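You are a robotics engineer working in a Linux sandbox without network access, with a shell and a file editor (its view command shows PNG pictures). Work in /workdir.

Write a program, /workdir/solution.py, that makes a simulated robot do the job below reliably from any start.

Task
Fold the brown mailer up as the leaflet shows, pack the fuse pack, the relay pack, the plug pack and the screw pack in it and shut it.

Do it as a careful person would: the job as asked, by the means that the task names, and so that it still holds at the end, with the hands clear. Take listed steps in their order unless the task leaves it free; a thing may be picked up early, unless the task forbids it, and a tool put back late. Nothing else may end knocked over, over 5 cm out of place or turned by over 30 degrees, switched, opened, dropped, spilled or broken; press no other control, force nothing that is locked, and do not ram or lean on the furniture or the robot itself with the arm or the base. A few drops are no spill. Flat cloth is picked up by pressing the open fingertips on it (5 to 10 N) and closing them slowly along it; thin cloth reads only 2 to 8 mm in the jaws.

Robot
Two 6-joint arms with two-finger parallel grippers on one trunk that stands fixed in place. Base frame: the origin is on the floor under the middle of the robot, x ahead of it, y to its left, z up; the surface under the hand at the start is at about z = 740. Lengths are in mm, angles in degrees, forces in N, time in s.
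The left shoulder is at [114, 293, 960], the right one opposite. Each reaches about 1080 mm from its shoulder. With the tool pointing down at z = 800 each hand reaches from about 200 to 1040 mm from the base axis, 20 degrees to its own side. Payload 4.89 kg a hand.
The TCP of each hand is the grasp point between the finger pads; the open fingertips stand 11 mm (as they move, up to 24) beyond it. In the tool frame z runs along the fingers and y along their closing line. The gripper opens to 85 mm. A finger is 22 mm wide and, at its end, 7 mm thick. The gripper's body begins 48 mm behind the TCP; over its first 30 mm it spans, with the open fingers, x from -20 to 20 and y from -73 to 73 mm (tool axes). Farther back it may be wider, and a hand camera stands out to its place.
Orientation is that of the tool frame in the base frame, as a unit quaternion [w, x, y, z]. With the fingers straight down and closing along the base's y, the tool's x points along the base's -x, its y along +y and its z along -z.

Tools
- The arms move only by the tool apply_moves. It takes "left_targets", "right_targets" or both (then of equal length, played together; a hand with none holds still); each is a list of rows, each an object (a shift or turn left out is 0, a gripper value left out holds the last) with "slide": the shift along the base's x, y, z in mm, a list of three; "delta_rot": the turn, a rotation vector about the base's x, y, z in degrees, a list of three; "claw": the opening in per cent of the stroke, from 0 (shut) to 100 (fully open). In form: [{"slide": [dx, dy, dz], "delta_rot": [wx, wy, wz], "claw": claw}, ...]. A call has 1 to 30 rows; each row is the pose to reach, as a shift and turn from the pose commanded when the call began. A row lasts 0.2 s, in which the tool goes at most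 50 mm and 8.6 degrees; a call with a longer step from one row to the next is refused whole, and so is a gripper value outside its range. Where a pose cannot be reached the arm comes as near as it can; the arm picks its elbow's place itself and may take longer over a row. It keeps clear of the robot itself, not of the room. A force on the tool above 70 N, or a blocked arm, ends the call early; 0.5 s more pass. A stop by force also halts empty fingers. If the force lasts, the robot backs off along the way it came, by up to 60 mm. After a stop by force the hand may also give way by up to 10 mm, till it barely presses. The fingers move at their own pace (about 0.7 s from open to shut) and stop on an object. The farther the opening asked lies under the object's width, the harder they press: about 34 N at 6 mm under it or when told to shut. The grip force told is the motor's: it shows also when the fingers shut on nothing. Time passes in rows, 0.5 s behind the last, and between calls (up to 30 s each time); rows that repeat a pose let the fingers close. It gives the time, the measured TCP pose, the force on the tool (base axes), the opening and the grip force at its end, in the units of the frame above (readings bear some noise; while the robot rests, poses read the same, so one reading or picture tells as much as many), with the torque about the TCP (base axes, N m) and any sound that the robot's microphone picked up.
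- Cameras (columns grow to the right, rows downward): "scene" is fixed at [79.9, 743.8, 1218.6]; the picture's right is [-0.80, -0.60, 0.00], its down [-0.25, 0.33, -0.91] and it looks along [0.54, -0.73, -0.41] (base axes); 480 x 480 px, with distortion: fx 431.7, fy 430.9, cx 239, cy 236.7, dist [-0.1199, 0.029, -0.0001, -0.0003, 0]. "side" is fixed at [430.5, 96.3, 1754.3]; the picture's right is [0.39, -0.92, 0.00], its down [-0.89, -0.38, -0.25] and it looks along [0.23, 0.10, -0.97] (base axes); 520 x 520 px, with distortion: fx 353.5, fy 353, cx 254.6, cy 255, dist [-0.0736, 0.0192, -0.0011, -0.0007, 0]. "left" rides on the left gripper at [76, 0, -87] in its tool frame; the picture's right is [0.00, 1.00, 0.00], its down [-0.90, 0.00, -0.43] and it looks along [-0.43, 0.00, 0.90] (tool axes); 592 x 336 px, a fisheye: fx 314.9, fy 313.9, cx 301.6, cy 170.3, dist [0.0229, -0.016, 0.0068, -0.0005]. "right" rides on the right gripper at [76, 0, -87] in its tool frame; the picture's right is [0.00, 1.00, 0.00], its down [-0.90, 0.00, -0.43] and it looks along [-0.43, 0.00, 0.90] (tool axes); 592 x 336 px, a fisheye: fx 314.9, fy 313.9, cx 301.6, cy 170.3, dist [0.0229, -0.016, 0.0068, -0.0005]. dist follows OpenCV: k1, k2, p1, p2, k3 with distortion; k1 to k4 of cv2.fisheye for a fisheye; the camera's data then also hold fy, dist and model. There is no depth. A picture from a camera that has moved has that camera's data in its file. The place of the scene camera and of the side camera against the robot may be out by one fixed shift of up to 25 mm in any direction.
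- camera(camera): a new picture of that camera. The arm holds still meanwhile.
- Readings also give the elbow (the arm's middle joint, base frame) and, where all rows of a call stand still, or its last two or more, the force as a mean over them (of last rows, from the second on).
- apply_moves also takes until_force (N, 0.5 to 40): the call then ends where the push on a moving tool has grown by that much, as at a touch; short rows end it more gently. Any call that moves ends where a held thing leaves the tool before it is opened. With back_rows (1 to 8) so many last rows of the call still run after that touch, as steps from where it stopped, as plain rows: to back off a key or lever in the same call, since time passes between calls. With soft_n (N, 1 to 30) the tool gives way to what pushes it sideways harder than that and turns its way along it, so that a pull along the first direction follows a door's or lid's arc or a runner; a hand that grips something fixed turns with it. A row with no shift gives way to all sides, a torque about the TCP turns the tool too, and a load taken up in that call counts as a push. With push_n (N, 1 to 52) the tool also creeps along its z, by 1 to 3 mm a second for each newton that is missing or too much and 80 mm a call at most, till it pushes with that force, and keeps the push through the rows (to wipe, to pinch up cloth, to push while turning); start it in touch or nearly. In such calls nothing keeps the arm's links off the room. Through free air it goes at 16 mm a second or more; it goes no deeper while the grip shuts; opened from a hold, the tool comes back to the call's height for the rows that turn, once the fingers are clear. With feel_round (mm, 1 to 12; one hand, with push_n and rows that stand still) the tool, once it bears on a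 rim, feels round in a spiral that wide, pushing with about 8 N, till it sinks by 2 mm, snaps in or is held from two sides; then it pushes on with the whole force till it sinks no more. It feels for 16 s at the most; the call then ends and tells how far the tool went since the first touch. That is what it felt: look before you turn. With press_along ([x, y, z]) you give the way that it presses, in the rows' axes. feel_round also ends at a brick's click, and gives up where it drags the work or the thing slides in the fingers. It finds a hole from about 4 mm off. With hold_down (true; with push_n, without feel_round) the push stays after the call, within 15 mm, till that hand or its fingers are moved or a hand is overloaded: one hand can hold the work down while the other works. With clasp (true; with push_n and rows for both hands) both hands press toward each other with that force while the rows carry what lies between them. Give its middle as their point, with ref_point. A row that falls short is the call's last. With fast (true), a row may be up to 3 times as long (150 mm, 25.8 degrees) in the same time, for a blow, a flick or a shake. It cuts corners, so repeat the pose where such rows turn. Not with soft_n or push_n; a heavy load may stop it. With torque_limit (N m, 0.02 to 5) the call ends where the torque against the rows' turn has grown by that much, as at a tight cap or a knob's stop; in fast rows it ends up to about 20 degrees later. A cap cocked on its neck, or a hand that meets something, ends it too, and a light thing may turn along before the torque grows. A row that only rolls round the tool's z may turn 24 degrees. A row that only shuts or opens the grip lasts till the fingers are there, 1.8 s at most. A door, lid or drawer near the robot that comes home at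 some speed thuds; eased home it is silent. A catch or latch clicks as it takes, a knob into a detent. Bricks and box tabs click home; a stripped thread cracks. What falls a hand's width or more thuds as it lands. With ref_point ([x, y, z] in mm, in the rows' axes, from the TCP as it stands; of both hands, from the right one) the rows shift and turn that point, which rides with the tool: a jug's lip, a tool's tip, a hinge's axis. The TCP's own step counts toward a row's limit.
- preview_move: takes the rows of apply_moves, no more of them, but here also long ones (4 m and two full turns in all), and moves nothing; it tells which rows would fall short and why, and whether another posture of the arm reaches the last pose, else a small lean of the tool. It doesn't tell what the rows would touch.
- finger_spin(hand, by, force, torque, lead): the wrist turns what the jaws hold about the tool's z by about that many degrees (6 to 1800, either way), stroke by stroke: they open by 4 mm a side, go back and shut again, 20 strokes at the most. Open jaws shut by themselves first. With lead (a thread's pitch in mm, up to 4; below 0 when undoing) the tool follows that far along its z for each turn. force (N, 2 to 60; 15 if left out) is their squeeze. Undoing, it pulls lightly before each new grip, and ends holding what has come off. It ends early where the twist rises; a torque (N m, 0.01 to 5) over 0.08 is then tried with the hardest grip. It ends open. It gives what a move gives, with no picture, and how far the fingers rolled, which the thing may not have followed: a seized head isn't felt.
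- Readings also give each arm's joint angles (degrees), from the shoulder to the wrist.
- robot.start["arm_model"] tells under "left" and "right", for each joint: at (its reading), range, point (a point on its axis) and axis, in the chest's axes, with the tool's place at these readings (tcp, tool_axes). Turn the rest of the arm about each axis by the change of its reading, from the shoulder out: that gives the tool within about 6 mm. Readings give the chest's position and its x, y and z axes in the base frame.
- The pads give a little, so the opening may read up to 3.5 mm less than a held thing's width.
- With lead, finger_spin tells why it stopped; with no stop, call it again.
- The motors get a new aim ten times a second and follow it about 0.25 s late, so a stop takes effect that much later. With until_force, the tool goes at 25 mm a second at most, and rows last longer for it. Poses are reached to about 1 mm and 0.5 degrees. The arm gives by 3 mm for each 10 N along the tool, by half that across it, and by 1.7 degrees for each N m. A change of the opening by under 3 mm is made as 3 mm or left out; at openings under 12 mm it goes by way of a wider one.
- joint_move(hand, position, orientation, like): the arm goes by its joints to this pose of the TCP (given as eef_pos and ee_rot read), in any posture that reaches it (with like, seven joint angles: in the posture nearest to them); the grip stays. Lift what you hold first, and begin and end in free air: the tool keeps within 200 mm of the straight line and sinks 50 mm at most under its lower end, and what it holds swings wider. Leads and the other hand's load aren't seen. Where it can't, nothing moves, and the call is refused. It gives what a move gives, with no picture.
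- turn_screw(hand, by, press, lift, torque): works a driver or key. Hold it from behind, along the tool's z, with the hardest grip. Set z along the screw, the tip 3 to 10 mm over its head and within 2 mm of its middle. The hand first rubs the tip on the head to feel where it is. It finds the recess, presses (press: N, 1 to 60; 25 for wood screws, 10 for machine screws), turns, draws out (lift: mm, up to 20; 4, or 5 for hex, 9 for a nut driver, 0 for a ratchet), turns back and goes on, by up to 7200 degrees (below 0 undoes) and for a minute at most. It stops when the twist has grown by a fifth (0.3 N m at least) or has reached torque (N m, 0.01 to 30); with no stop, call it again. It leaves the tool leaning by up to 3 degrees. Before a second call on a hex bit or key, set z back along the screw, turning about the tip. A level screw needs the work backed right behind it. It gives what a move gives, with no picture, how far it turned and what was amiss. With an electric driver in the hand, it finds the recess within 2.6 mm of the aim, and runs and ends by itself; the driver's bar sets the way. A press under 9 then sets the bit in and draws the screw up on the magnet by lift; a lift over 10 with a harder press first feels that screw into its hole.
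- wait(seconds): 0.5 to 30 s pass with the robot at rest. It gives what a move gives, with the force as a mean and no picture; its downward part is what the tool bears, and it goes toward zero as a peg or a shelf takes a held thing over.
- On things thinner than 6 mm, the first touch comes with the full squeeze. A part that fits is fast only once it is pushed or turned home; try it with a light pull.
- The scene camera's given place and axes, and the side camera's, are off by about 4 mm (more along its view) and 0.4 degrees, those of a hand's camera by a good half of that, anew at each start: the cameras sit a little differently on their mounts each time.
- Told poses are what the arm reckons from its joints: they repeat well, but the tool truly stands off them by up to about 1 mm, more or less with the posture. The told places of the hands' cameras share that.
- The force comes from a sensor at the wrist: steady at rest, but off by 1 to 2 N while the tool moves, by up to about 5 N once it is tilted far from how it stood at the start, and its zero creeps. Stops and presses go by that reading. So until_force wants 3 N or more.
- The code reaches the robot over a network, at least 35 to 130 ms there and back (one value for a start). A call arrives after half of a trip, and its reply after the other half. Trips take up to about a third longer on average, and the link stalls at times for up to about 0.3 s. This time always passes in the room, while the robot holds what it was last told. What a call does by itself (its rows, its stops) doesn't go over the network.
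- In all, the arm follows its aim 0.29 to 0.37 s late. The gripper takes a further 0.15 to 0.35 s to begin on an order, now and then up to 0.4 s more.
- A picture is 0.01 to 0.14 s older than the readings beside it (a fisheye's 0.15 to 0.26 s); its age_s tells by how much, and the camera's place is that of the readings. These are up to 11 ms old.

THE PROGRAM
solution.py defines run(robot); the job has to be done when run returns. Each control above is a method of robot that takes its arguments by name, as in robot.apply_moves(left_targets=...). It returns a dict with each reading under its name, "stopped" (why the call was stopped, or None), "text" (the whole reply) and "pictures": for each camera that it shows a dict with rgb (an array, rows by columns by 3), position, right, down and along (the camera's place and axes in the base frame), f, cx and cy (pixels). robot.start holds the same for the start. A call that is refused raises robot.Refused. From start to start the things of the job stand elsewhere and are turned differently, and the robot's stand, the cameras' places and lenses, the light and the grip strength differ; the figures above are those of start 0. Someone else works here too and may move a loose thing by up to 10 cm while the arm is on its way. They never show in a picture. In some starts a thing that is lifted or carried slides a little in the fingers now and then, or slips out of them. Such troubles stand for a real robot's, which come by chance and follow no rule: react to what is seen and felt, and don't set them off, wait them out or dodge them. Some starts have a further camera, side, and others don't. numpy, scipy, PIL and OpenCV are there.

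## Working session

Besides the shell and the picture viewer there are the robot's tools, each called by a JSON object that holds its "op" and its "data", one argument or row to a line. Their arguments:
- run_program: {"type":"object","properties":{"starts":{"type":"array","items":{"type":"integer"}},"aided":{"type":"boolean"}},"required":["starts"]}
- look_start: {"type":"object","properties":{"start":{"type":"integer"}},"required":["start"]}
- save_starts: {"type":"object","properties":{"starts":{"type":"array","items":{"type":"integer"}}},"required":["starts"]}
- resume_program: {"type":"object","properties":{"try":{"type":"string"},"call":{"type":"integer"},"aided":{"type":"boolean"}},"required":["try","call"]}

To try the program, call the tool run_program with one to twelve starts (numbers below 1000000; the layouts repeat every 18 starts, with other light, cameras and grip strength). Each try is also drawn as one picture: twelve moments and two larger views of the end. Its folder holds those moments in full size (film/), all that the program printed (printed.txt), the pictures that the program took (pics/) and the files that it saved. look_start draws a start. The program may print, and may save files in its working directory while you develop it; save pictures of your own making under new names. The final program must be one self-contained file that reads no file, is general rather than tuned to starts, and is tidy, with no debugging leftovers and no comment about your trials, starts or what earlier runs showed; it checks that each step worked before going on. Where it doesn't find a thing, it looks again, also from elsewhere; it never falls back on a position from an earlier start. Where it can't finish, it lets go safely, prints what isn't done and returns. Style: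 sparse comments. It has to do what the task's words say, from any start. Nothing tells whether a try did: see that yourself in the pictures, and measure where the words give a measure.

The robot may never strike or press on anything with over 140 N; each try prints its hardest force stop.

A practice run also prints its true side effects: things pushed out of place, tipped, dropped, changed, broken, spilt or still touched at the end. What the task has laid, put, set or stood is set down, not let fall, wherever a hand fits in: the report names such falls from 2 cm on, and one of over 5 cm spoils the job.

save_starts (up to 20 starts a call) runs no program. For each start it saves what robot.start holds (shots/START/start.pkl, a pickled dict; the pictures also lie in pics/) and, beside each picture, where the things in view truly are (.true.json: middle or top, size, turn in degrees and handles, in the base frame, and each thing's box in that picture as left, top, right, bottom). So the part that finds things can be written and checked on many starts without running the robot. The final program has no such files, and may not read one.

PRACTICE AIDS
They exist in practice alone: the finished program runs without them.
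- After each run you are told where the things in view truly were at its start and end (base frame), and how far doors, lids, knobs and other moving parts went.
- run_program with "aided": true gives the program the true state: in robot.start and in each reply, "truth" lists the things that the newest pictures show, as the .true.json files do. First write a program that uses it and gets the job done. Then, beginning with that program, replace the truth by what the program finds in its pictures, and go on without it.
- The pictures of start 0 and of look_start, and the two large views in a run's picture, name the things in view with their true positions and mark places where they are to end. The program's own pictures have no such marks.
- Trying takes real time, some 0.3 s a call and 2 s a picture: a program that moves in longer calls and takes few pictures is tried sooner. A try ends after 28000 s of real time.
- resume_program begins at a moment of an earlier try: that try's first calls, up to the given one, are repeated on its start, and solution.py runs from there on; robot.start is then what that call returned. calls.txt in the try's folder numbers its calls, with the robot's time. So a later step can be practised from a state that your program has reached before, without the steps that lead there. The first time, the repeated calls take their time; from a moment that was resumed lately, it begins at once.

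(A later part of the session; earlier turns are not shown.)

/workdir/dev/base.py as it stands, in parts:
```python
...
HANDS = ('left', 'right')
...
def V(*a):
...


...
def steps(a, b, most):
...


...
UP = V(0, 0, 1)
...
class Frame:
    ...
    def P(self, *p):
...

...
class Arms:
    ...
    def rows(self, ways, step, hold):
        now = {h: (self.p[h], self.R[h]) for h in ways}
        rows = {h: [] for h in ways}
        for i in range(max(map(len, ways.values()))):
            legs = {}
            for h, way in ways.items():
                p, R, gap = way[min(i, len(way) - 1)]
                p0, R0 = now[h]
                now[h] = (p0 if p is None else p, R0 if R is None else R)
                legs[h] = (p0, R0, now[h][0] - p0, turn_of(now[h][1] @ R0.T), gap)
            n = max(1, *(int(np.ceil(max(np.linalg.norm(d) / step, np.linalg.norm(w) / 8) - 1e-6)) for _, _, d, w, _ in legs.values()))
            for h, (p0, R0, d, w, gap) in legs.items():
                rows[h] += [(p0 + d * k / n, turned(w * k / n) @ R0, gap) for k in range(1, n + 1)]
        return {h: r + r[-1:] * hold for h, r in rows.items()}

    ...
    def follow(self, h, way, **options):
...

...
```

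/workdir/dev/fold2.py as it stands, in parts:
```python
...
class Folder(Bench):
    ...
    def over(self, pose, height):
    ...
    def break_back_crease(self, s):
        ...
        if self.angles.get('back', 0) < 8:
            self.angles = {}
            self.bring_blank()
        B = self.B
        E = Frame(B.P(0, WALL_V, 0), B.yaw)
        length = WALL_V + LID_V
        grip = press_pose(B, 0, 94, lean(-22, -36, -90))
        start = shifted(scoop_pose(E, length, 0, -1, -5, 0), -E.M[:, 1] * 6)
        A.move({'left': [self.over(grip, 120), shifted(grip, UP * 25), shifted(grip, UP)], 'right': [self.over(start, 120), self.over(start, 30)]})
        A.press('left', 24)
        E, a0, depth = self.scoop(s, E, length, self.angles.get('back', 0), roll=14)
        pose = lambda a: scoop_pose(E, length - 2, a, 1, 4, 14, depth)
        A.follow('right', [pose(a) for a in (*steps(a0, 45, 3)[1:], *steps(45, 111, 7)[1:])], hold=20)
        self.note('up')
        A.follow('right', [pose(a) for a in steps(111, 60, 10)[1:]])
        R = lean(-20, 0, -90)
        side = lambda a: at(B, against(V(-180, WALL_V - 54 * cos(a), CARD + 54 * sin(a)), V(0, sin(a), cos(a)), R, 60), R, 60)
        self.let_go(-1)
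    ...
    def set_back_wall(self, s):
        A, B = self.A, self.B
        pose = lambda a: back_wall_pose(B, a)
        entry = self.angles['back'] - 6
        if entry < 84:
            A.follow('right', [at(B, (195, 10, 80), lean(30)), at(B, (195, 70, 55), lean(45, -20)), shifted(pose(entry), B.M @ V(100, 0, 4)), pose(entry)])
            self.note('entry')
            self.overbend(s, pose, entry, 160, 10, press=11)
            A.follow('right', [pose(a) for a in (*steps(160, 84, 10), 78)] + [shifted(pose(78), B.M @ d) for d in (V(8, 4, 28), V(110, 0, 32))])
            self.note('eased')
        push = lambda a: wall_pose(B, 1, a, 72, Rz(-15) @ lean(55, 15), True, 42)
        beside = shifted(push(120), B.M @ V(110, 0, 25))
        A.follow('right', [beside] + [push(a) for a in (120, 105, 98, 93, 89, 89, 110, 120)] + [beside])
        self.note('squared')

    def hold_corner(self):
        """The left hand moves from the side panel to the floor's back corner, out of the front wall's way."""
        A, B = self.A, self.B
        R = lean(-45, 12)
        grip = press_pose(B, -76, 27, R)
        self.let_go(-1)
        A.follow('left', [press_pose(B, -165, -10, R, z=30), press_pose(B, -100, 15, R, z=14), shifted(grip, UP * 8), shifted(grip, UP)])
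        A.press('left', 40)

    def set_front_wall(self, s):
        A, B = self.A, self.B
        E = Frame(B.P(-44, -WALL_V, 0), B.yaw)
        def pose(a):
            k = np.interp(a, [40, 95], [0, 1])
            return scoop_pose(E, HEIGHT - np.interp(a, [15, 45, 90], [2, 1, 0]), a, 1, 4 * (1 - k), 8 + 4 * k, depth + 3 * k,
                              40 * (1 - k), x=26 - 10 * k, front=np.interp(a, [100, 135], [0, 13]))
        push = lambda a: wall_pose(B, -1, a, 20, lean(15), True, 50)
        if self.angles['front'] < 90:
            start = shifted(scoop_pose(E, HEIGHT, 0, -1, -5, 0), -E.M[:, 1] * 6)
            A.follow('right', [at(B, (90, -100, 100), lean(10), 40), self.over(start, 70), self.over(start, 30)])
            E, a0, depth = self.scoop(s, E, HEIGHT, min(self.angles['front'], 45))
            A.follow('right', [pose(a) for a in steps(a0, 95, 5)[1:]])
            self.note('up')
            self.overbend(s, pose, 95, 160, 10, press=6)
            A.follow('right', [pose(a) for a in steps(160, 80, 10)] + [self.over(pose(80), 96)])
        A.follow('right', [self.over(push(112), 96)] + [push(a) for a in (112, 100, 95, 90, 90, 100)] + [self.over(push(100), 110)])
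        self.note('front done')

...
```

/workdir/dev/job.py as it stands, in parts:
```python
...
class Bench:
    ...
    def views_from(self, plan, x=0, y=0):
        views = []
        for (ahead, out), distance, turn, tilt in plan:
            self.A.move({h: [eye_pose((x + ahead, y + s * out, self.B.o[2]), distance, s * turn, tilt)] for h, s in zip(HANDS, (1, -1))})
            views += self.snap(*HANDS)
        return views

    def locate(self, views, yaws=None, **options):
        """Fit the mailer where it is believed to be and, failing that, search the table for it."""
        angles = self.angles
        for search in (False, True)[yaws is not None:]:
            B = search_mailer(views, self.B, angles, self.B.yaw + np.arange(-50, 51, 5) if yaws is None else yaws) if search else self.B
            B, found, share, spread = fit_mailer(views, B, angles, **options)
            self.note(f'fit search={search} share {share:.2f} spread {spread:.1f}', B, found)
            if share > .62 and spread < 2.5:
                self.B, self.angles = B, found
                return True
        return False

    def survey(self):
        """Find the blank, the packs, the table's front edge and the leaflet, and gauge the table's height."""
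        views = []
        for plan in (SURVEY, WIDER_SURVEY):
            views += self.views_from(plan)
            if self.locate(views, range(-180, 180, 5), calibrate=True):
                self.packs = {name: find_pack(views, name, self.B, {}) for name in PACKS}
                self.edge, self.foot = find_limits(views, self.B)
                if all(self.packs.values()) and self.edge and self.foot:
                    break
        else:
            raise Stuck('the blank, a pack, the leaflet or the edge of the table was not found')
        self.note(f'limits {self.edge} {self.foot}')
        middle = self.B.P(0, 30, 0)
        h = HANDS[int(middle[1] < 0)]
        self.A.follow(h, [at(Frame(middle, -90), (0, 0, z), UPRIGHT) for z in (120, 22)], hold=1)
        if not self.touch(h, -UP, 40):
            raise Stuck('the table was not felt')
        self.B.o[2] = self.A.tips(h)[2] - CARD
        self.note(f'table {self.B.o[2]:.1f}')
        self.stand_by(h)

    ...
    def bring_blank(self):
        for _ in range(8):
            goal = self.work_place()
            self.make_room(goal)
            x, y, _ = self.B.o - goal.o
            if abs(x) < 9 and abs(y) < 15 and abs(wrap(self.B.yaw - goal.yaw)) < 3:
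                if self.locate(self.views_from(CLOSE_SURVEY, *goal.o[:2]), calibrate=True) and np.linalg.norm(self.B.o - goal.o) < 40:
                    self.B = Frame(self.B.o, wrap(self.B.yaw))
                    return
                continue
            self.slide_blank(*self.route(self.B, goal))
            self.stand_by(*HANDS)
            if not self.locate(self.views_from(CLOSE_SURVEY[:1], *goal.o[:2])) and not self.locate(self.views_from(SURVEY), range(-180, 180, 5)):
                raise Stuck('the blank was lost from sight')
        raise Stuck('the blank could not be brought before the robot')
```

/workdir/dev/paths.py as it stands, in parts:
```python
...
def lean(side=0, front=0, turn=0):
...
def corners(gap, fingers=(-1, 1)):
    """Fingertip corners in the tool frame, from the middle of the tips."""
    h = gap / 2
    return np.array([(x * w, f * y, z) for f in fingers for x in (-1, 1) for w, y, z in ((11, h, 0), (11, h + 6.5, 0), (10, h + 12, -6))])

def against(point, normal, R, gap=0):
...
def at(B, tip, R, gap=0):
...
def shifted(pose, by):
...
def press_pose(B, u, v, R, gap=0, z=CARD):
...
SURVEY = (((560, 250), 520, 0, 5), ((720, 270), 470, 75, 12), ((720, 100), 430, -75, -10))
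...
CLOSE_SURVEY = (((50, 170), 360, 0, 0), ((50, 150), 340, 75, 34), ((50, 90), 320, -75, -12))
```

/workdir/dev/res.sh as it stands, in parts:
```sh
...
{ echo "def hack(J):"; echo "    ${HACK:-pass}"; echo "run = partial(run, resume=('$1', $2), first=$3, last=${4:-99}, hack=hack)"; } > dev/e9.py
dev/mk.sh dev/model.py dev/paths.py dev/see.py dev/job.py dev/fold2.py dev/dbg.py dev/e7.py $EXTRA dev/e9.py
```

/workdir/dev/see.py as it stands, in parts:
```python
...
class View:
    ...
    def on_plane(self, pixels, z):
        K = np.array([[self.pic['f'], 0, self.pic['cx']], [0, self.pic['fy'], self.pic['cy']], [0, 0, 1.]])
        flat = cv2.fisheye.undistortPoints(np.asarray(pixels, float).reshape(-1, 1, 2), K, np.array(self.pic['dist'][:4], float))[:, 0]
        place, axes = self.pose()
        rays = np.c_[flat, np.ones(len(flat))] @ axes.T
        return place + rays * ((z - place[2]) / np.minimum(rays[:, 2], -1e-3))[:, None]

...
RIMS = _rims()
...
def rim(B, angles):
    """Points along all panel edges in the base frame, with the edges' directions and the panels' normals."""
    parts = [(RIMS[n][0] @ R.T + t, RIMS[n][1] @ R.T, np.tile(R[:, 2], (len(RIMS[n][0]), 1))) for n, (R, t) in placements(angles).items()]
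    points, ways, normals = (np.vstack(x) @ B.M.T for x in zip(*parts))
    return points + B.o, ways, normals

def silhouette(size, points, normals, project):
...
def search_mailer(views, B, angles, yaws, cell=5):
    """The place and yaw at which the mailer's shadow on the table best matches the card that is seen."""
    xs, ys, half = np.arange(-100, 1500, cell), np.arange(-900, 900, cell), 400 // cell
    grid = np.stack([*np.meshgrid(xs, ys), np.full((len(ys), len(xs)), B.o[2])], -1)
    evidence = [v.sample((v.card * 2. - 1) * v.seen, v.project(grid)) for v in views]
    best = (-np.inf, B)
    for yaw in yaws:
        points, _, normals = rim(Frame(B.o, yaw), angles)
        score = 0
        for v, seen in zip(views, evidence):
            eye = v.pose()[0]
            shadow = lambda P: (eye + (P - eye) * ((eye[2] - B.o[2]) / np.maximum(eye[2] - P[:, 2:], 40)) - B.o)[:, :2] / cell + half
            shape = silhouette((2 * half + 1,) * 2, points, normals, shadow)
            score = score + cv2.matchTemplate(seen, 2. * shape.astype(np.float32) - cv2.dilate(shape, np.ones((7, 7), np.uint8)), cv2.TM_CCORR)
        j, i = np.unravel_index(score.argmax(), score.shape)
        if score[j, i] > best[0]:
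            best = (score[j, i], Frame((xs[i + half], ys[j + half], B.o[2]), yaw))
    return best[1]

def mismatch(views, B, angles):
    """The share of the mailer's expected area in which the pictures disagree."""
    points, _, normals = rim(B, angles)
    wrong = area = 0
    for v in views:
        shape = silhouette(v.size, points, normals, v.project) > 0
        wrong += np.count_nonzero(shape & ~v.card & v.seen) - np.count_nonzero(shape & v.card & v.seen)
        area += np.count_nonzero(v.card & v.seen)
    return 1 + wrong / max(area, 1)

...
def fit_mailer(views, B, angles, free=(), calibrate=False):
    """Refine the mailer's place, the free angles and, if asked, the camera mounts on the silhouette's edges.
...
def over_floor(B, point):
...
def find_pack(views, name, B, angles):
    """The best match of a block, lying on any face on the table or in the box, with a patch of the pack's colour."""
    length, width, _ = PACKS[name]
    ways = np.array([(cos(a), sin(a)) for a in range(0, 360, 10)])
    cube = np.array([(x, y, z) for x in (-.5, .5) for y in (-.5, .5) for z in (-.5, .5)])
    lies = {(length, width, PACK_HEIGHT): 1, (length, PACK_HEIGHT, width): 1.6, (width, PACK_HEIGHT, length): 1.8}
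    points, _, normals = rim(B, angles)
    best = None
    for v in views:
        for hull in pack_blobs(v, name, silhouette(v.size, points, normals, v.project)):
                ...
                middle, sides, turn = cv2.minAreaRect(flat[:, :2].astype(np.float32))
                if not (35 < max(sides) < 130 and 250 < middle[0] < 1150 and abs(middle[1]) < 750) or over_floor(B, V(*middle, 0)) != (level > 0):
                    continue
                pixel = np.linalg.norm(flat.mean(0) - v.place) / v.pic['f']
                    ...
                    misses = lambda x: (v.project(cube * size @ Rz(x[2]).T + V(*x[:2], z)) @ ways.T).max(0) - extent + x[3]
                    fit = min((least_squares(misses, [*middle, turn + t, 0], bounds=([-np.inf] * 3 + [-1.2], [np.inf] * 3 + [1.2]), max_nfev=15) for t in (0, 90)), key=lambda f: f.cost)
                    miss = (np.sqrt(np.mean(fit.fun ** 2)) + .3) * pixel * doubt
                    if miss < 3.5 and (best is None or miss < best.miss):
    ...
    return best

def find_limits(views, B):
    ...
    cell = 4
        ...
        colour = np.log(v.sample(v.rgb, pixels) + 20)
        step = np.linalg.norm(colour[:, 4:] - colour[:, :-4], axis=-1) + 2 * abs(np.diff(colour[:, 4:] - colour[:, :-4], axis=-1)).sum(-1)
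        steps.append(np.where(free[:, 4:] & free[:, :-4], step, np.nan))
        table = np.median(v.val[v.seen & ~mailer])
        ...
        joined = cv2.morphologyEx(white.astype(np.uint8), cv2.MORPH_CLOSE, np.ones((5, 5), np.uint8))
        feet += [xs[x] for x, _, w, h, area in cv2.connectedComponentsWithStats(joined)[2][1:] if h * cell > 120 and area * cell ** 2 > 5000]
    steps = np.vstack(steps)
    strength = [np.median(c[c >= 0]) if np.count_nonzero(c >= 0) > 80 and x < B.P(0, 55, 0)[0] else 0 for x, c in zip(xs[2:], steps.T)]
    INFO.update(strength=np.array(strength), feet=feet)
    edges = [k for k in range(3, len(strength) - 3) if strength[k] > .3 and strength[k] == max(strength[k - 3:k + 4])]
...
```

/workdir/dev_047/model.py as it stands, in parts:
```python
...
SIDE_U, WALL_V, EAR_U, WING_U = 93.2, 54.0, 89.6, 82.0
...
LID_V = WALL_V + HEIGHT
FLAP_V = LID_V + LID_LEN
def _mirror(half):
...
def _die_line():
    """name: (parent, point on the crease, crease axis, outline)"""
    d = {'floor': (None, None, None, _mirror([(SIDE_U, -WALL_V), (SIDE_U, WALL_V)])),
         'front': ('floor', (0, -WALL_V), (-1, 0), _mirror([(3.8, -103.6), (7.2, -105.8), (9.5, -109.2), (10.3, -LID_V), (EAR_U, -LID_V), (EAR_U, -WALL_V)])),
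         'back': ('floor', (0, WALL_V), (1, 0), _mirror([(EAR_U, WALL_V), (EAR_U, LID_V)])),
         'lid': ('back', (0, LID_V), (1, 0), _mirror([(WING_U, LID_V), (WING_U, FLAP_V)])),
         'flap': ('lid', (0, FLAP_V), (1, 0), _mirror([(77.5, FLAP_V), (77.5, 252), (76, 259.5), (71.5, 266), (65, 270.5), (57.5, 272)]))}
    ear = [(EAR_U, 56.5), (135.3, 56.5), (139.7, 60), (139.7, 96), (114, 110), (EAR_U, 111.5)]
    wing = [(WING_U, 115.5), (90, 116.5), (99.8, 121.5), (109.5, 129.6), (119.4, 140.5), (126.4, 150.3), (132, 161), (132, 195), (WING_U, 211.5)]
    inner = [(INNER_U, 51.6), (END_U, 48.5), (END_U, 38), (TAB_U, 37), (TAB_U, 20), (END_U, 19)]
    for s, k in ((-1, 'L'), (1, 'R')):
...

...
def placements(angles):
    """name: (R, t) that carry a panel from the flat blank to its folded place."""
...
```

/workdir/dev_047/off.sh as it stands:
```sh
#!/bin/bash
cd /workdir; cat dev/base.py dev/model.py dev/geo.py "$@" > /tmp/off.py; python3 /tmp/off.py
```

```bash
cd /workdir; python3 - <<'EOF'
def rep(p, *pairs):
    s=open(p).read()
    for a,b in pairs:
        assert s.count(a)==1, (p,a,s.count(a))
        s=s.replace(a,b)
    open(p,'w').write(s)
rep('dev/base.py',
("""            n = max(1, *(int(np.ceil(max(np.linalg.norm(d) / step, np.linalg.norm(w) / 8) - 1e-6)) for _, _, d, w, _ in legs.values()))
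""","""            longest = max(max(np.linalg.norm(d) / step, np.linalg.norm(w) / 8) for _, _, d, w, _ in legs.values())
            n = max(1, int(np.ceil(longest - 1e-6)))
"""))
rep('dev/model.py',
("""    d = {'floor': (None""","""    front = [(3.8, -103.6), (7.2, -105.8), (9.5, -109.2), (10.3, -LID_V), (EAR_U, -LID_V), (EAR_U, -WALL_V)]
    flap = [(77.5, FLAP_V), (77.5, 252), (76, 259.5), (71.5, 266), (65, 270.5), (57.5, 272)]
    d = {'floor': (None"""),
("_mirror([(3.8, -103.6), (7.2, -105.8), (9.5, -109.2), (10.3, -LID_V), (EAR_U, -LID_V), (EAR_U, -WALL_V)])","_mirror(front)"),
("_mirror([(77.5, FLAP_V), (77.5, 252), (76, 259.5), (71.5, 266), (65, 270.5), (57.5, 272)])","_mirror(flap)"),
("(119.4, 140.5), (126.4, 150.3), (132, 161), (132, 195)","(119.4, 140.5), (126.4, 150.3),\n            (132, 161), (132, 195)"))
rep('dev/paths.py',
("""    return np.array([(x * w, f * y, z) for f in fingers for x in (-1, 1) for w, y, z in ((11, h, 0), (11, h + 6.5, 0), (10, h + 12, -6))])
""","""    profile = ((11, h, 0), (11, h + 6.5, 0), (10, h + 12, -6))
    return np.array([(x * w, f * y, z) for f in fingers for x in (-1, 1) for w, y, z in profile])
"""))
rep('dev/see.py',
("""        flat = cv2.fisheye.undistortPoints(np.asarray(pixels, float).reshape(-1, 1, 2), K, np.array(self.pic['dist'][:4], float))[:, 0]
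""","""        flat = cv2.fisheye.undistortPoints(np.asarray(pixels, float).reshape(-1, 1, 2), K, V(*self.pic['dist'][:4]))[:, 0]
"""),
("""np.tile(R[:, 2], (len(RIMS[n][0]), 1))) for n, (R, t) in placements(angles).items()]""","""np.tile(R[:, 2], (len(RIMS[n][0]), 1)))
             for n, (R, t) in placements(angles).items()]"""),
("""            shadow = lambda P: (eye + (P - eye) * ((eye[2] - B.o[2]) / np.maximum(eye[2] - P[:, 2:], 40)) - B.o)[:, :2] / cell + half
            shape = silhouette((2 * half + 1,) * 2, points, normals, shadow)
            score = score + cv2.matchTemplate(seen, 2. * shape.astype(np.float32) - cv2.dilate(shape, np.ones((7, 7), np.uint8)), cv2.TM_CCORR)
""","""            shadow = lambda P: eye + (P - eye) * ((eye[2] - B.o[2]) / np.maximum(eye[2] - P[:, 2:], 40))
            shape = silhouette((2 * half + 1,) * 2, points, normals, lambda P: (shadow(P) - B.o)[:, :2] / cell + half)
            template = 2. * shape.astype(np.float32) - cv2.dilate(shape, np.ones((7, 7), np.uint8))
            score = score + cv2.matchTemplate(seen, template, cv2.TM_CCORR)
"""),
("""                if not (35 < max(sides) < 130 and 250 < middle[0] < 1150 and abs(middle[1]) < 750) or over_floor(B, V(*middle, 0)) != (level > 0):
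""","""                plausible = 35 < max(sides) < 130 and 250 < middle[0] < 1150 and abs(middle[1]) < 750
                if not plausible or over_floor(B, V(*middle, 0)) != (level > 0):
"""),
("""                    fit = min((least_squares(misses, [*middle, turn + t, 0], bounds=([-np.inf] * 3 + [-1.2], [np.inf] * 3 + [1.2]), max_nfev=15) for t in (0, 90)), key=lambda f: f.cost)
""","""                    fits = [least_squares(misses, [*middle, turn + t, 0], bounds=(-limit, limit), max_nfev=15) for t in (0, 90)]
                    fit = min(fits, key=lambda f: f.cost)
"""),
("""    points, _, normals = rim(B, angles)
    best = None
""","""    limit = V(np.inf, np.inf, np.inf, 1.2)
    points, _, normals = rim(B, angles)
    best = None
"""),
("""        step = np.linalg.norm(colour[:, 4:] - colour[:, :-4], axis=-1) + 2 * abs(np.diff(colour[:, 4:] - colour[:, :-4], axis=-1)).sum(-1)
""","""        change = colour[:, 4:] - colour[:, :-4]
        step = np.linalg.norm(change, axis=-1) + 2 * abs(np.diff(change, axis=-1)).sum(-1)
"""),
("""        feet += [xs[x] for x, _, w, h, area in cv2.connectedComponentsWithStats(joined)[2][1:] if h * cell > 120 and area * cell ** 2 > 5000]
""","""        patches = cv2.connectedComponentsWithStats(joined)[2][1:]
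        feet += [xs[x] for x, _, _, wide, area in patches if wide * cell > 120 and area * cell ** 2 > 5000]
"""),
("""and x < B.P(0, 55, 0)[0] else 0 for x, c in zip(xs[2:], steps.T)]""","""and x < B.P(0, 55, 0)[0] else 0
                for x, c in zip(xs[2:], steps.T)]"""))
rep('dev/job.py',
("""distance, s * turn, tilt)] for h, s in zip(HANDS, (1, -1))})""","""distance, s * turn, tilt)]
                         for h, s in zip(HANDS, (1, -1))})"""),
("""        angles = self.angles
        for search in (False, True)[yaws is not None:]:
            B = search_mailer(views, self.B, angles, self.B.yaw + np.arange(-50, 51, 5) if yaws is None else yaws) if search else self.B
            B, found, share, spread = fit_mailer(views, B, angles, **options)
""","""        for search in (True,) if anew else (False, True):
            yaws = range(-180, 180, 5) if anew else self.B.yaw + np.arange(-50, 51, 5)
            B = search_mailer(views, self.B, self.angles, yaws) if search else self.B
            B, found, share, spread = fit_mailer(views, B, self.angles, **options)
"""),
("def locate(self, views, yaws=None, **options):","def locate(self, views, anew=False, **options):"),
("self.locate(views, range(-180, 180, 5), calibrate=True)","self.locate(views, anew=True, calibrate=True)"),
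("""                if self.locate(self.views_from(CLOSE_SURVEY, *goal.o[:2]), calibrate=True) and np.linalg.norm(self.B.o - goal.o) < 40:
""","""                views = self.views_from(CLOSE_SURVEY, *goal.o[:2])
                if self.locate(views, calibrate=True) and np.linalg.norm(self.B.o - goal.o) < 40:
"""),
("""            if not self.locate(self.views_from(CLOSE_SURVEY[:1], *goal.o[:2])) and not self.locate(self.views_from(SURVEY), range(-180, 180, 5)):
""","""            views = self.views_from(CLOSE_SURVEY[:1], *goal.o[:2])
            if not self.locate(views) and not self.locate(self.views_from(SURVEY), anew=True):
"""))
rep('dev/fold2.py',
("""shifted(grip, UP)], 'right': [self.over(start, 120), self.over(start, 30)]})""","""shifted(grip, UP)],
                'right': [self.over(start, 120), self.over(start, 30)]})"""),
("""            A.follow('right', [at(B, (195, 10, 80), lean(30)), at(B, (195, 70, 55), lean(45, -20)), shifted(pose(entry), B.M @ V(100, 0, 4)), pose(entry)])
""","""            A.follow('right', [at(B, (195, 10, 80), lean(30)), at(B, (195, 70, 55), lean(45, -20)),
                               shifted(pose(entry), B.M @ V(100, 0, 4)), pose(entry)])
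"""),
("""            A.follow('right', [pose(a) for a in (*steps(160, 84, 10), 78)] + [shifted(pose(78), B.M @ d) for d in (V(8, 4, 28), V(110, 0, 32))])
""","""            away = [shifted(pose(78), B.M @ d) for d in (V(8, 4, 28), V(110, 0, 32))]
            A.follow('right', [pose(a) for a in (*steps(160, 84, 10), 78)] + away)
"""),
("""press_pose(B, -100, 15, R, z=14), shifted(grip, UP * 8), shifted(grip, UP)])""","""press_pose(B, -100, 15, R, z=14),
                          shifted(grip, UP * 8), shifted(grip, UP)])"""),
("""        A.follow('right', [self.over(push(112), 96)] + [push(a) for a in (112, 100, 95, 90, 90, 100)] + [self.over(push(100), 110)])
""","""        way = [push(a) for a in (112, 100, 95, 90, 90, 100)]
        A.follow('right', [self.over(way[0], 96), *way, self.over(way[-1], 110)])
"""))
EOF
python3 dev/final.py && python3 -m py_compile solution.py; cat dev/off.sh; timeout 500 dev/off.sh dev/paths.py dev/see.py dev/job.py dev/fold2.py dev/mock.py dev/o3.py 2>&1 | tail -15
```

```text
unused global _
unused global _
1373 lines; longest 129 ; over 140: 0
#!/bin/bash
cd /workdir; cat dev/base.py dev/model.py dev/geo.py "$@" > /tmp/off.py; python3 /tmp/off.py
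144s set_ears ear 90: far 305 r.pad:bearR=0 r.back:bearR=0 r.link:bearR=2 r.back:outerR=6 r.pad:outerR=7
164s hold_floor held: r.link:bearR=7 l.plug:wingL=8
174s set_ears ear 90: em 145 l.pad:fearL=0 l.back:fearL=0 l.link:fearL=0 l.pad:outerL=4 l.back:outerL=4
190s set_ears ear 90: far 305 l.pad:bearL=0 l.back:bearL=0 l.link:bearL=2 l.back:outerL=6 l.pad:outerL=7
222s raise_side edge 2.1 2.2 5.0: l.pad:innerL=0 l.back:innerL=5
238s roll_side entry: l.back:innerL=7
252s latch bent 0.1: gg 14 
266s hold_wall held: l.pad:topL=2 l.pad:outerL=3 l.pad:innerL=4 l.pad:fearL=7
275s raise_side edge 2.1 2.2 5.0: r.pad:innerR=0 r.back:innerR=5
292s roll_side entry: r.back:innerR=7
397s hold_wall held: l.pad:topL=2 l.pad:outerL=3 l.pad:innerL=4 l.pad:fearL=7
404s set_wing wing 90: r.pad:wingR=0 r.back:wingR=0
430s hold_wall held: r.pad:topR=2 r.pad:outerR=3 r.pad:innerR=4 r.pad:fearR=7
441s set_wing wing 90: l.pad:wingL=0 l.back:wingL=0
485s shut_lid entry: l.pad:flap=1 l.back:flap=3
```

{"op": "run_program", "data": {
  "starts": [54,55,56,57,58,59]
}}

```text
start 54: the program ran to its end; ended at 788 s after 395 calls; force stops 0; side effects: none; picture: runs/061_start54/film.png
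truly, at the start (base frame, mm): brown mailer middle [673.0, 165.0, 741.0], turned -158.0 degrees; fuse pack middle [730.0, 402.0, 748.0], turned -20.0 degrees; brown mailer inside top [675.0, 161.0, 743.0], turned -158.0 degrees; relay pack middle [647.0, 435.0, 748.0], turned 19.0 degrees; plug pack middle [577.0, -141.0, 748.0], turned -113.0 degrees; screw pack middle [529.0, -40.0, 748.0], turned 171.0 degrees; brown mailer right lid wing middle [640.0, -28.0, 741.0], turned to 0.0 degrees (shut 90.0, open 0.0); brown mailer right back ear middle [599.0, 46.0, 741.0], turned to 0.0 degrees (shut 90.0, open 0.0); brown mailer right inner wall middle [499.0, 94.0, 741.0], turned to 0.0 degrees (shut 90.0, open 0.0); brown mailer right wall top middle [529.0, 106.0, 741.0], turned to 0.0 degrees (shut 90.0, open 0.0); brown mailer right outer wall middle [559.0, 118.0, 741.0], turned to -0.0 degrees (shut 90.0, open 0.0); brown mailer lid middle [736.0, 11.0, 741.0], turned to -0.0 degrees (shut 90.0, open 0.0); brown mailer tuck flap middle [765.0, -61.0, 741.0], turned to -0.0 degrees (shut 90.0, open 0.0); brown mailer back wall middle [705.0, 87.0, 741.0], turned to -0.0 degrees (shut 90.0, open 0.0); brown mailer left front ear middle [748.0, 284.0, 741.0], turned to -0.0 degrees (shut 90.0, open 0.0); brown mailer right front ear middle [537.0, 198.0, 741.0], turned to -0.0 degrees (shut 90.0, open 0.0)
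truly, at the end (base frame, mm): brown mailer middle [606.0, 2.0, 741.0], turned -88.0 degrees; fuse pack middle [606.0, 31.0, 751.0], turned 2.0 degrees; brown mailer inside top [610.0, 2.0, 743.0], turned -88.0 degrees; relay pack middle [607.0, 31.0, 768.0], turned 3.0 degrees; plug pack middle [608.0, -27.0, 751.0], turned -177.0 degrees; screw pack middle [608.0, -27.0, 768.0], turned -178.0 degrees; brown mailer left wall top middle [602.0, 92.0, 800.0], turned to 93.4 degrees (shut 90.0, open 0.0); brown mailer right wall top middle [610.0, -88.0, 800.0], turned to 93.6 degrees (shut 90.0, open 0.0); brown mailer left outer wall middle [602.0, 96.0, 771.0], turned to 89.5 degrees (shut 90.0, open 0.0); brown mailer left front ear middle [572.0, 91.0, 770.0], turned to 89.5 degrees (shut 90.0, open 0.0); brown mailer right front ear middle [579.0, -89.0, 770.0], turned to 89.5 degrees (shut 90.0, open 0.0); brown mailer right outer wall middle [610.0, -91.0, 771.0], turned to 89.5 degrees (shut 90.0, open 0.0); brown mailer left lid wing middle [603.0, 84.0, 778.0], turned to 90.1 degrees (shut 90.0, open 0.0); brown mailer left inner wall middle [602.0, 88.0, 771.0], turned to 85.9 degrees (shut 90.0, open 0.0); brown mailer left back ear middle [632.0, 93.0, 769.0], turned to 89.5 degrees (shut 90.0, open 0.0); brown mailer right lid wing middle [610.0, -80.0, 778.0], turned to 90.5 degrees (shut 90.0, open 0.0)
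truly, parts that move: brown mailer right lid wing turns from 90 (shut) to 0 (open) degrees: 0 at the start, 0 to 153.7 on the way, 90.5 at the end; brown mailer right back ear turns from 90 (shut) to 0 (open) degrees: 0 at the start, -76.7 to 145.1 on the way, 89.5 at the end; brown mailer right inner wall turns from 90 (shut) to 0 (open) degrees: 0 at the start, 0 to 109.4 on the way, 85.7 at the end; brown mailer right wall top turns from 90 (shut) to 0 (open) degrees: 0 at the start, 0 to 99.1 on the way, 93.6 at the end; brown mailer right outer wall turns from 90 (shut) to 0 (open) degrees: -0 at the start, -0 to 90.4 on the way, 89.5 at the end; brown mailer lid turns from 90 (shut) to 0 (open) degrees: -0 at the start, -2.6 to 90 on the way, 89.9 at the end; brown mailer tuck flap turns from 90 (shut) to 0 (open) degrees: -0 at the start, -0 to 121.8 on the way, 89.7 at the end; brown mailer back wall turns from 90 (shut) to 0 (open) degrees: -0 at the start, -0 to 161.9 on the way, 91.1 at the end
The mailer is folded, packed and shut.

start 55: the program ran to its end; ended at 786 s after 420 calls; force stops 1, the hardest at 70 N; side effects: none; picture: runs/061_start55/film.png
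truly, at the start (base frame, mm): brown mailer middle [616.0, 5.0, 741.0], turned -178.0 degrees; fuse pack middle [524.0, 243.0, 748.0], turned -22.0 degrees; brown mailer inside top [616.0, 1.0, 743.0], turned -178.0 degrees; relay pack middle [605.0, 209.0, 748.0], turned -85.0 degrees; plug pack middle [595.0, -318.0, 748.0], turned 100.0 degrees; screw pack middle [591.0, -455.0, 748.0], turned -178.0 degrees; brown mailer right front ear middle [500.0, 84.0, 741.0], turned to -0.0 degrees (shut 90.0, open 0.0); brown mailer front wall middle [614.0, 88.0, 741.0], turned to 0.0 degrees (shut 90.0, open 0.0); brown mailer tuck flap middle [623.0, -239.0, 741.0], turned to -0.0 degrees (shut 90.0, open 0.0); brown mailer right outer wall middle [493.0, 1.0, 741.0], turned to -0.0 degrees (shut 90.0, open 0.0); brown mailer right wall top middle [460.0, 0.0, 741.0], turned to 0.0 degrees (shut 90.0, open 0.0); brown mailer lid middle [621.0, -161.0, 741.0], turned to -0.0 degrees (shut 90.0, open 0.0); brown mailer right lid wing middle [517.0, -164.0, 741.0], turned to 0.0 degrees (shut 90.0, open 0.0); brown mailer right inner wall middle [428.0, -1.0, 741.0], turned to 0.0 degrees (shut 90.0, open 0.0); brown mailer left front ear middle [727.0, 90.0, 741.0], turned to -0.0 degrees (shut 90.0, open 0.0); brown mailer left lid wing middle [724.0, -158.0, 741.0], turned to 0.0 degrees (shut 90.0, open 0.0)
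truly, at the end (base frame, mm): brown mailer middle [589.0, 1.0, 741.0], turned -86.0 degrees; fuse pack middle [587.0, 30.0, 751.0], turned 4.0 degrees; brown mailer inside top [593.0, 1.0, 743.0], turned -86.0 degrees; relay pack middle [588.0, 29.0, 768.0], turned 4.0 degrees; plug pack middle [592.0, -28.0, 751.0], turned -176.0 degrees; screw pack middle [593.0, -27.0, 768.0], turned -176.0 degrees; brown mailer left wall top middle [583.0, 91.0, 800.0], turned to 93.0 degrees (shut 90.0, open 0.0); brown mailer right wall top middle [595.0, -89.0, 800.0], turned to 93.1 degrees (shut 90.0, open 0.0); brown mailer left outer wall middle [582.0, 94.0, 771.0], turned to 89.5 degrees (shut 90.0, open 0.0); brown mailer right front ear middle [565.0, -91.0, 770.0], turned to 89.5 degrees (shut 90.0, open 0.0); brown mailer right outer wall middle [595.0, -93.0, 771.0], turned to 89.5 degrees (shut 90.0, open 0.0); brown mailer left lid wing middle [583.0, 82.0, 778.0], turned to 90.1 degrees (shut 90.0, open 0.0); brown mailer left front ear middle [552.0, 88.0, 770.0], turned to 89.5 degrees (shut 90.0, open 0.0); brown mailer left inner wall middle [583.0, 87.0, 771.0], turned to 86.3 degrees (shut 90.0, open 0.0); brown mailer left back ear middle [612.0, 93.0, 769.0], turned to 89.5 degrees (shut 90.0, open 0.0); brown mailer right lid wing middle [595.0, -81.0, 778.0], turned to 89.8 degrees (shut 90.0, open 0.0)
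truly, parts that move: brown mailer right front ear turns from 90 (shut) to 0 (open) degrees: -0 at the start, -71.8 to 144.5 on the way, 89.5 at the end; brown mailer front wall turns from 90 (shut) to 0 (open) degrees: 0 at the start, 0 to 158.9 on the way, 89.2 at the end; brown mailer tuck flap turns from 90 (shut) to 0 (open) degrees: -0 at the start, -0 to 120.3 on the way, 90.1 at the end; brown mailer right outer wall turns from 90 (shut) to 0 (open) degrees: -0 at the start, -0 to 90.5 on the way, 89.5 at the end; brown mailer right wall top turns from 90 (shut) to 0 (open) degrees: 0 at the start, 0 to 99.3 on the way, 93.1 at the end; brown mailer lid turns from 90 (shut) to 0 (open) degrees: -0 at the start, -2.5 to 89.5 on the way, 89.4 at the end; brown mailer right lid wing turns from 90 (shut) to 0 (open) degrees: 0 at the start, 0 to 152.6 on the way, 89.8 at the end; brown mailer right inner wall turns from 90 (shut) to 0 (open) degrees: 0 at the start, 0 to 110.4 on the way, 86.2 at the end
The mailer is folded, packed and shut.

start 56: the program ran to its end; ended at 783 s after 422 calls; force stops 0; side effects: none; picture: runs/061_start56/film.png
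truly, at the start (base frame, mm): brown mailer middle [701.0, 125.0, 741.0], turned 72.0 degrees; fuse pack middle [581.0, 393.0, 748.0], turned 90.0 degrees; brown mailer inside top [697.0, 126.0, 743.0], turned 72.0 degrees; relay pack middle [884.0, 254.0, 748.0], turned -3.0 degrees; plug pack middle [648.0, -163.0, 748.0], turned 154.0 degrees; screw pack middle [786.0, -308.0, 748.0], turned 68.0 degrees; brown mailer left inner wall middle [644.0, -54.0, 741.0], turned to 0.0 degrees (shut 90.0, open 0.0); brown mailer left wall top middle [654.0, -24.0, 741.0], turned to 0.0 degrees (shut 90.0, open 0.0); brown mailer left back ear middle [588.0, 41.0, 741.0], turned to 0.0 degrees (shut 90.0, open 0.0); brown mailer left outer wall middle [664.0, 8.0, 741.0], turned to -0.0 degrees (shut 90.0, open 0.0); brown mailer left lid wing middle [511.0, 76.0, 741.0], turned to 0.0 degrees (shut 90.0, open 0.0); brown mailer right lid wing middle [574.0, 274.0, 741.0], turned to 0.0 degrees (shut 90.0, open 0.0); brown mailer left front ear middle [745.0, -8.0, 741.0], turned to -0.0 degrees (shut 90.0, open 0.0); brown mailer right back ear middle [657.0, 258.0, 741.0], turned to 0.0 degrees (shut 90.0, open 0.0); brown mailer right inner wall middle [758.0, 304.0, 741.0], turned to 0.0 degrees (shut 90.0, open 0.0); brown mailer right wall top middle [748.0, 273.0, 741.0], turned to 0.0 degrees (shut 90.0, open 0.0)
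truly, at the end (base frame, mm): brown mailer middle [623.0, -14.0, 741.0], turned -87.0 degrees; fuse pack middle [622.0, 15.0, 751.0], turned 4.0 degrees; brown mailer inside top [627.0, -14.0, 743.0], turned -87.0 degrees; relay pack middle [621.0, 16.0, 768.0], turned 3.0 degrees; plug pack middle [624.0, -42.0, 751.0], turned -176.0 degrees; screw pack middle [625.0, -42.0, 768.0], turned 3.0 degrees; brown mailer right wall top middle [628.0, -104.0, 800.0], turned to 93.4 degrees (shut 90.0, open 0.0); brown mailer right front ear middle [597.0, -106.0, 770.0], turned to 89.5 degrees (shut 90.0, open 0.0); brown mailer right outer wall middle [628.0, -107.0, 771.0], turned to 89.5 degrees (shut 90.0, open 0.0); brown mailer left wall top middle [618.0, 76.0, 800.0], turned to 93.2 degrees (shut 90.0, open 0.0); brown mailer right lid wing middle [628.0, -96.0, 778.0], turned to 90.3 degrees (shut 90.0, open 0.0); brown mailer right inner wall middle [628.0, -100.0, 771.0], turned to 85.9 degrees (shut 90.0, open 0.0); brown mailer right back ear middle [657.0, -102.0, 769.0], turned to 89.5 degrees (shut 90.0, open 0.0); brown mailer left outer wall middle [617.0, 80.0, 771.0], turned to 89.5 degrees (shut 90.0, open 0.0); brown mailer left front ear middle [587.0, 74.0, 770.0], turned to 89.5 degrees (shut 90.0, open 0.0); brown mailer left lid wing middle [618.0, 68.0, 778.0], turned to 89.7 degrees (shut 90.0, open 0.0)
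truly, parts that move: brown mailer left inner wall turns from 90 (shut) to 0 (open) degrees: 0 at the start, -0.1 to 110 on the way, 86.1 at the end; brown mailer left wall top turns from 90 (shut) to 0 (open) degrees: 0 at the start, -0.8 to 99.2 on the way, 93.2 at the end; brown mailer left back ear turns from 90 (shut) to 0 (open) degrees: 0 at the start, -75.6 to 145.5 on the way, 89.5 at the end; brown mailer left outer wall turns from 90 (shut) to 0 (open) degrees: -0 at the start, -0 to 90.5 on the way, 89.5 at the end; brown mailer left lid wing turns from 90 (shut) to 0 (open) degrees: 0 at the start, 0 to 152 on the way, 89.7 at the end; brown mailer right lid wing turns from 90 (shut) to 0 (open) degrees: 0 at the start, 0 to 153.3 on the way, 90.3 at the end; brown mailer left front ear turns from 90 (shut) to 0 (open) degrees: -0 at the start, -73.8 to 143.2 on the way, 89.5 at the end; brown mailer right back ear turns from 90 (shut) to 0 (open) degrees: 0 at the start, -75.6 to 145.4 on the way, 89.5 at the end
The mailer is folded, packed and shut.

start 57: the program ran to its end; ended at 786 s after 420 calls; force stops 0; side effects: none; picture: runs/061_start57/film.png
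truly, at the start (base frame, mm): brown mailer middle [625.0, -15.0, 741.0], turned -94.0 degrees; fuse pack middle [843.0, 255.0, 748.0], turned -179.0 degrees; brown mailer inside top [629.0, -15.0, 743.0], turned -94.0 degrees; relay pack middle [616.0, 426.0, 748.0], turned -138.0 degrees; plug pack middle [555.0, -277.0, 748.0], turned 125.0 degrees; screw pack middle [650.0, -330.0, 748.0], turned -116.0 degrees; brown mailer right inner wall middle [613.0, -203.0, 741.0], turned to 0.0 degrees (shut 90.0, open 0.0); brown mailer right wall top middle [615.0, -170.0, 741.0], turned to 0.0 degrees (shut 90.0, open 0.0); brown mailer left inner wall middle [637.0, 173.0, 741.0], turned to 0.0 degrees (shut 90.0, open 0.0); brown mailer right outer wall middle [617.0, -138.0, 741.0], turned to -0.0 degrees (shut 90.0, open 0.0); brown mailer right front ear middle [536.0, -123.0, 741.0], turned to -0.0 degrees (shut 90.0, open 0.0); brown mailer left wall top middle [635.0, 141.0, 741.0], turned to 0.0 degrees (shut 90.0, open 0.0); brown mailer right back ear middle [700.0, -133.0, 741.0], turned to 0.0 degrees (shut 90.0, open 0.0); brown mailer left outer wall middle [633.0, 108.0, 741.0], turned to -0.0 degrees (shut 90.0, open 0.0); brown mailer left back ear middle [714.0, 93.0, 741.0], turned to 0.0 degrees (shut 90.0, open 0.0); brown mailer left lid wing middle [797.0, 78.0, 741.0], turned to 0.0 degrees (shut 90.0, open 0.0)
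truly, at the end (base frame, mm): brown mailer middle [628.0, -9.0, 741.0], turned -85.0 degrees; fuse pack middle [626.0, 19.0, 751.0], turned -175.0 degrees; brown mailer inside top [632.0, -8.0, 743.0], turned -85.0 degrees; relay pack middle [626.0, 20.0, 768.0], turned -175.0 degrees; plug pack middle [630.0, -37.0, 751.0], turned -175.0 degrees; screw pack middle [631.0, -37.0, 768.0], turned -175.0 degrees; brown mailer right wall top middle [636.0, -99.0, 800.0], turned to 93.2 degrees (shut 90.0, open 0.0); brown mailer left wall top middle [620.0, 81.0, 800.0], turned to 93.3 degrees (shut 90.0, open 0.0); brown mailer right front ear middle [605.0, -101.0, 770.0], turned to 89.5 degrees (shut 90.0, open 0.0); brown mailer right outer wall middle [636.0, -102.0, 771.0], turned to 89.5 degrees (shut 90.0, open 0.0); brown mailer right lid wing middle [636.0, -90.0, 777.0], turned to 90.9 degrees (shut 90.0, open 0.0); brown mailer right inner wall middle [635.0, -95.0, 771.0], turned to 86.1 degrees (shut 90.0, open 0.0); brown mailer left outer wall middle [620.0, 84.0, 771.0], turned to 89.5 degrees (shut 90.0, open 0.0); brown mailer left front ear middle [590.0, 78.0, 770.0], turned to 89.5 degrees (shut 90.0, open 0.0); brown mailer right back ear middle [665.0, -96.0, 769.0], turned to 89.5 degrees (shut 90.0, open 0.0); brown mailer left lid wing middle [622.0, 73.0, 777.0], turned to 89.9 degrees (shut 90.0, open 0.0)
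truly, parts that move: brown mailer right inner wall turns from 90 (shut) to 0 (open) degrees: 0 at the start, 0 to 107.6 on the way, 86.1 at the end; brown mailer right wall top turns from 90 (shut) to 0 (open) degrees: 0 at the start, 0 to 99.2 on the way, 93.2 at the end; brown mailer left inner wall turns from 90 (shut) to 0 (open) degrees: 0 at the start, 0 to 110.1 on the way, 86 at the end; brown mailer right outer wall turns from 90 (shut) to 0 (open) degrees: -0 at the start, -0 to 90.5 on the way, 89.5 at the end; brown mailer right front ear turns from 90 (shut) to 0 (open) degrees: -0 at the start, -72.9 to 141.3 on the way, 89.5 at the end; brown mailer left wall top turns from 90 (shut) to 0 (open) degrees: 0 at the start, -0.8 to 98.9 on the way, 93.3 at the end; brown mailer right back ear turns from 90 (shut) to 0 (open) degrees: 0 at the start, -76.3 to 144.1 on the way, 89.5 at the end; brown mailer left outer wall turns from 90 (shut) to 0 (open) degrees: -0 at the start, -0.1 to 90.5 on the way, 89.5 at the end
The mailer is folded, packed and shut.

start 58: the program ran to its end; ended at 737 s after 380 calls; force stops 0; side effects: none; picture: runs/061_start58/film.png
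truly, at the start (base frame, mm): brown mailer middle [662.0, 66.0, 741.0], turned -97.0 degrees; fuse pack middle [841.0, 418.0, 748.0], turned 15.0 degrees; brown mailer inside top [666.0, 66.0, 743.0], turned -97.0 degrees; relay pack middle [913.0, 208.0, 748.0], turned 177.0 degrees; plug pack middle [801.0, -347.0, 748.0], turned -170.0 degrees; screw pack middle [813.0, -182.0, 748.0], turned -115.0 degrees; brown mailer right inner wall middle [638.0, -120.0, 741.0], turned to 0.0 degrees (shut 90.0, open 0.0); brown mailer right wall top middle [643.0, -88.0, 741.0], turned to 0.0 degrees (shut 90.0, open 0.0); brown mailer right outer wall middle [647.0, -56.0, 741.0], turned to -0.0 degrees (shut 90.0, open 0.0); brown mailer left inner wall middle [686.0, 253.0, 741.0], turned to 0.0 degrees (shut 90.0, open 0.0); brown mailer right back ear middle [729.0, -57.0, 741.0], turned to 0.0 degrees (shut 90.0, open 0.0); brown mailer left wall top middle [682.0, 221.0, 741.0], turned to 0.0 degrees (shut 90.0, open 0.0); brown mailer left front ear middle [595.0, 189.0, 741.0], turned to -0.0 degrees (shut 90.0, open 0.0); brown mailer right front ear middle [566.0, -36.0, 741.0], turned to -0.0 degrees (shut 90.0, open 0.0); brown mailer left outer wall middle [678.0, 188.0, 741.0], turned to -0.0 degrees (shut 90.0, open 0.0); brown mailer right lid wing middle [814.0, -57.0, 741.0], turned to 0.0 degrees (shut 90.0, open 0.0)
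truly, at the end (base frame, mm): brown mailer middle [623.0, 5.0, 741.0], turned -87.0 degrees; fuse pack middle [621.0, 34.0, 751.0], turned 3.0 degrees; brown mailer inside top [627.0, 5.0, 743.0], turned -87.0 degrees; relay pack middle [621.0, 34.0, 768.0], turned -177.0 degrees; plug pack middle [624.0, -24.0, 751.0], turned -178.0 degrees; screw pack middle [625.0, -24.0, 768.0], turned -177.0 degrees; brown mailer left wall top middle [618.0, 95.0, 800.0], turned to 93.5 degrees (shut 90.0, open 0.0); brown mailer right wall top middle [627.0, -86.0, 800.0], turned to 93.4 degrees (shut 90.0, open 0.0); brown mailer left outer wall middle [618.0, 98.0, 771.0], turned to 89.5 degrees (shut 90.0, open 0.0); brown mailer left front ear middle [587.0, 93.0, 770.0], turned to 89.5 degrees (shut 90.0, open 0.0); brown mailer left lid wing middle [619.0, 87.0, 778.0], turned to 89.5 degrees (shut 90.0, open 0.0); brown mailer left inner wall middle [618.0, 91.0, 771.0], turned to 85.8 degrees (shut 90.0, open 0.0); brown mailer right front ear middle [596.0, -87.0, 770.0], turned to 89.5 degrees (shut 90.0, open 0.0); brown mailer right outer wall middle [627.0, -89.0, 771.0], turned to 89.5 degrees (shut 90.0, open 0.0); brown mailer left back ear middle [648.0, 96.0, 769.0], turned to 89.5 degrees (shut 90.0, open 0.0); brown mailer right lid wing middle [627.0, -77.0, 778.0], turned to 89.9 degrees (shut 90.0, open 0.0)
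truly, parts that move: brown mailer right inner wall turns from 90 (shut) to 0 (open) degrees: 0 at the start, 0 to 107.4 on the way, 85.9 at the end; brown mailer right wall top turns from 90 (shut) to 0 (open) degrees: 0 at the start, 0 to 99.2 on the way, 93.4 at the end; brown mailer right outer wall turns from 90 (shut) to 0 (open) degrees: -0 at the start, -0 to 90.4 on the way, 89.5 at the end; brown mailer left inner wall turns from 90 (shut) to 0 (open) degrees: 0 at the start, 0 to 110.8 on the way, 85.8 at the end; brown mailer right back ear turns from 90 (shut) to 0 (open) degrees: 0 at the start, -76.1 to 143.4 on the way, 89.5 at the end; brown mailer left wall top turns from 90 (shut) to 0 (open) degrees: 0 at the start, -0.8 to 99.3 on the way, 93.5 at the end; brown mailer left front ear turns from 90 (shut) to 0 (open) degrees: -0 at the start, -73.5 to 142.5 on the way, 89.5 at the end; brown mailer right front ear turns from 90 (shut) to 0 (open) degrees: -0 at the start, -73.5 to 145.4 on the way, 89.5 at the end
The mailer is folded, packed and shut.

start 59: the program ran to its end; ended at 754 s after 381 calls; force stops 0; side effects: none; picture: runs/061_start59/film.png
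truly, at the start (base frame, mm): brown mailer middle [555.0, 29.0, 741.0], turned -102.0 degrees; fuse pack middle [754.0, 226.0, 748.0], turned 51.0 degrees; brown mailer inside top [559.0, 28.0, 743.0], turned -102.0 degrees; relay pack middle [556.0, 334.0, 748.0], turned 33.0 degrees; plug pack middle [646.0, -271.0, 748.0], turned -40.0 degrees; screw pack middle [726.0, -318.0, 748.0], turned 177.0 degrees; brown mailer left inner wall middle [595.0, 213.0, 741.0], turned to 0.0 degrees (shut 90.0, open 0.0); brown mailer left wall top middle [588.0, 181.0, 741.0], turned to 0.0 degrees (shut 90.0, open 0.0); brown mailer left outer wall middle [581.0, 149.0, 741.0], turned to -0.0 degrees (shut 90.0, open 0.0); brown mailer left back ear middle [659.0, 122.0, 741.0], turned to 0.0 degrees (shut 90.0, open 0.0); brown mailer left front ear middle [499.0, 157.0, 741.0], turned to -0.0 degrees (shut 90.0, open 0.0); brown mailer left lid wing middle [739.0, 95.0, 741.0], turned to 0.0 degrees (shut 90.0, open 0.0); brown mailer right inner wall middle [515.0, -155.0, 741.0], turned to 0.0 degrees (shut 90.0, open 0.0); brown mailer right wall top middle [522.0, -124.0, 741.0], turned to 0.0 degrees (shut 90.0, open 0.0); brown mailer right outer wall middle [529.0, -91.0, 741.0], turned to -0.0 degrees (shut 90.0, open 0.0); brown mailer right back ear middle [611.0, -100.0, 741.0], turned to 0.0 degrees (shut 90.0, open 0.0)
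truly, at the end (base frame, mm): brown mailer middle [583.0, 1.0, 741.0], turned -87.0 degrees; fuse pack middle [581.0, 29.0, 751.0], turned 3.0 degrees; brown mailer inside top [587.0, 1.0, 743.0], turned -87.0 degrees; relay pack middle [581.0, 29.0, 768.0], turned 3.0 degrees; plug pack middle [585.0, -27.0, 751.0], turned 4.0 degrees; screw pack middle [586.0, -27.0, 768.0], turned -177.0 degrees; brown mailer left wall top middle [578.0, 91.0, 800.0], turned to 93.3 degrees (shut 90.0, open 0.0); brown mailer right wall top middle [588.0, -89.0, 800.0], turned to 93.3 degrees (shut 90.0, open 0.0); brown mailer left outer wall middle [577.0, 94.0, 771.0], turned to 89.5 degrees (shut 90.0, open 0.0); brown mailer right outer wall middle [588.0, -92.0, 771.0], turned to 89.5 degrees (shut 90.0, open 0.0); brown mailer right front ear middle [557.0, -91.0, 770.0], turned to 89.5 degrees (shut 90.0, open 0.0); brown mailer left front ear middle [547.0, 89.0, 770.0], turned to 89.5 degrees (shut 90.0, open 0.0); brown mailer left lid wing middle [579.0, 83.0, 778.0], turned to 90.2 degrees (shut 90.0, open 0.0); brown mailer left inner wall middle [578.0, 87.0, 771.0], turned to 86.0 degrees (shut 90.0, open 0.0); brown mailer left back ear middle [607.0, 93.0, 769.0], turned to 89.5 degrees (shut 90.0, open 0.0); brown mailer right lid wing middle [588.0, -81.0, 778.0], turned to 89.7 degrees (shut 90.0, open 0.0)
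truly, parts that move: brown mailer left inner wall turns from 90 (shut) to 0 (open) degrees: 0 at the start, -0.1 to 109.3 on the way, 86 at the end; brown mailer left wall top turns from 90 (shut) to 0 (open) degrees: 0 at the start, -0.8 to 99.3 on the way, 93.3 at the end; brown mailer left outer wall turns from 90 (shut) to 0 (open) degrees: -0 at the start, -0.1 to 90.4 on the way, 89.5 at the end; brown mailer left back ear turns from 90 (shut) to 0 (open) degrees: 0 at the start, -76.9 to 143.8 on the way, 89.5 at the end; brown mailer left front ear turns from 90 (shut) to 0 (open) degrees: -0 at the start, -71.2 to 142.7 on the way, 89.5 at the end; brown mailer left lid wing turns from 90 (shut) to 0 (open) degrees: 0 at the start, 0 to 153.2 on the way, 90.2 at the end; brown mailer right inner wall turns from 90 (shut) to 0 (open) degrees: 0 at the start, 0 to 99.2 on the way, 85.9 at the end; brown mailer right wall top turns from 90 (shut) to 0 (open) degrees: 0 at the start, 0 to 99.4 on the way, 93.3 at the end
The mailer is folded, packed and shut.
```

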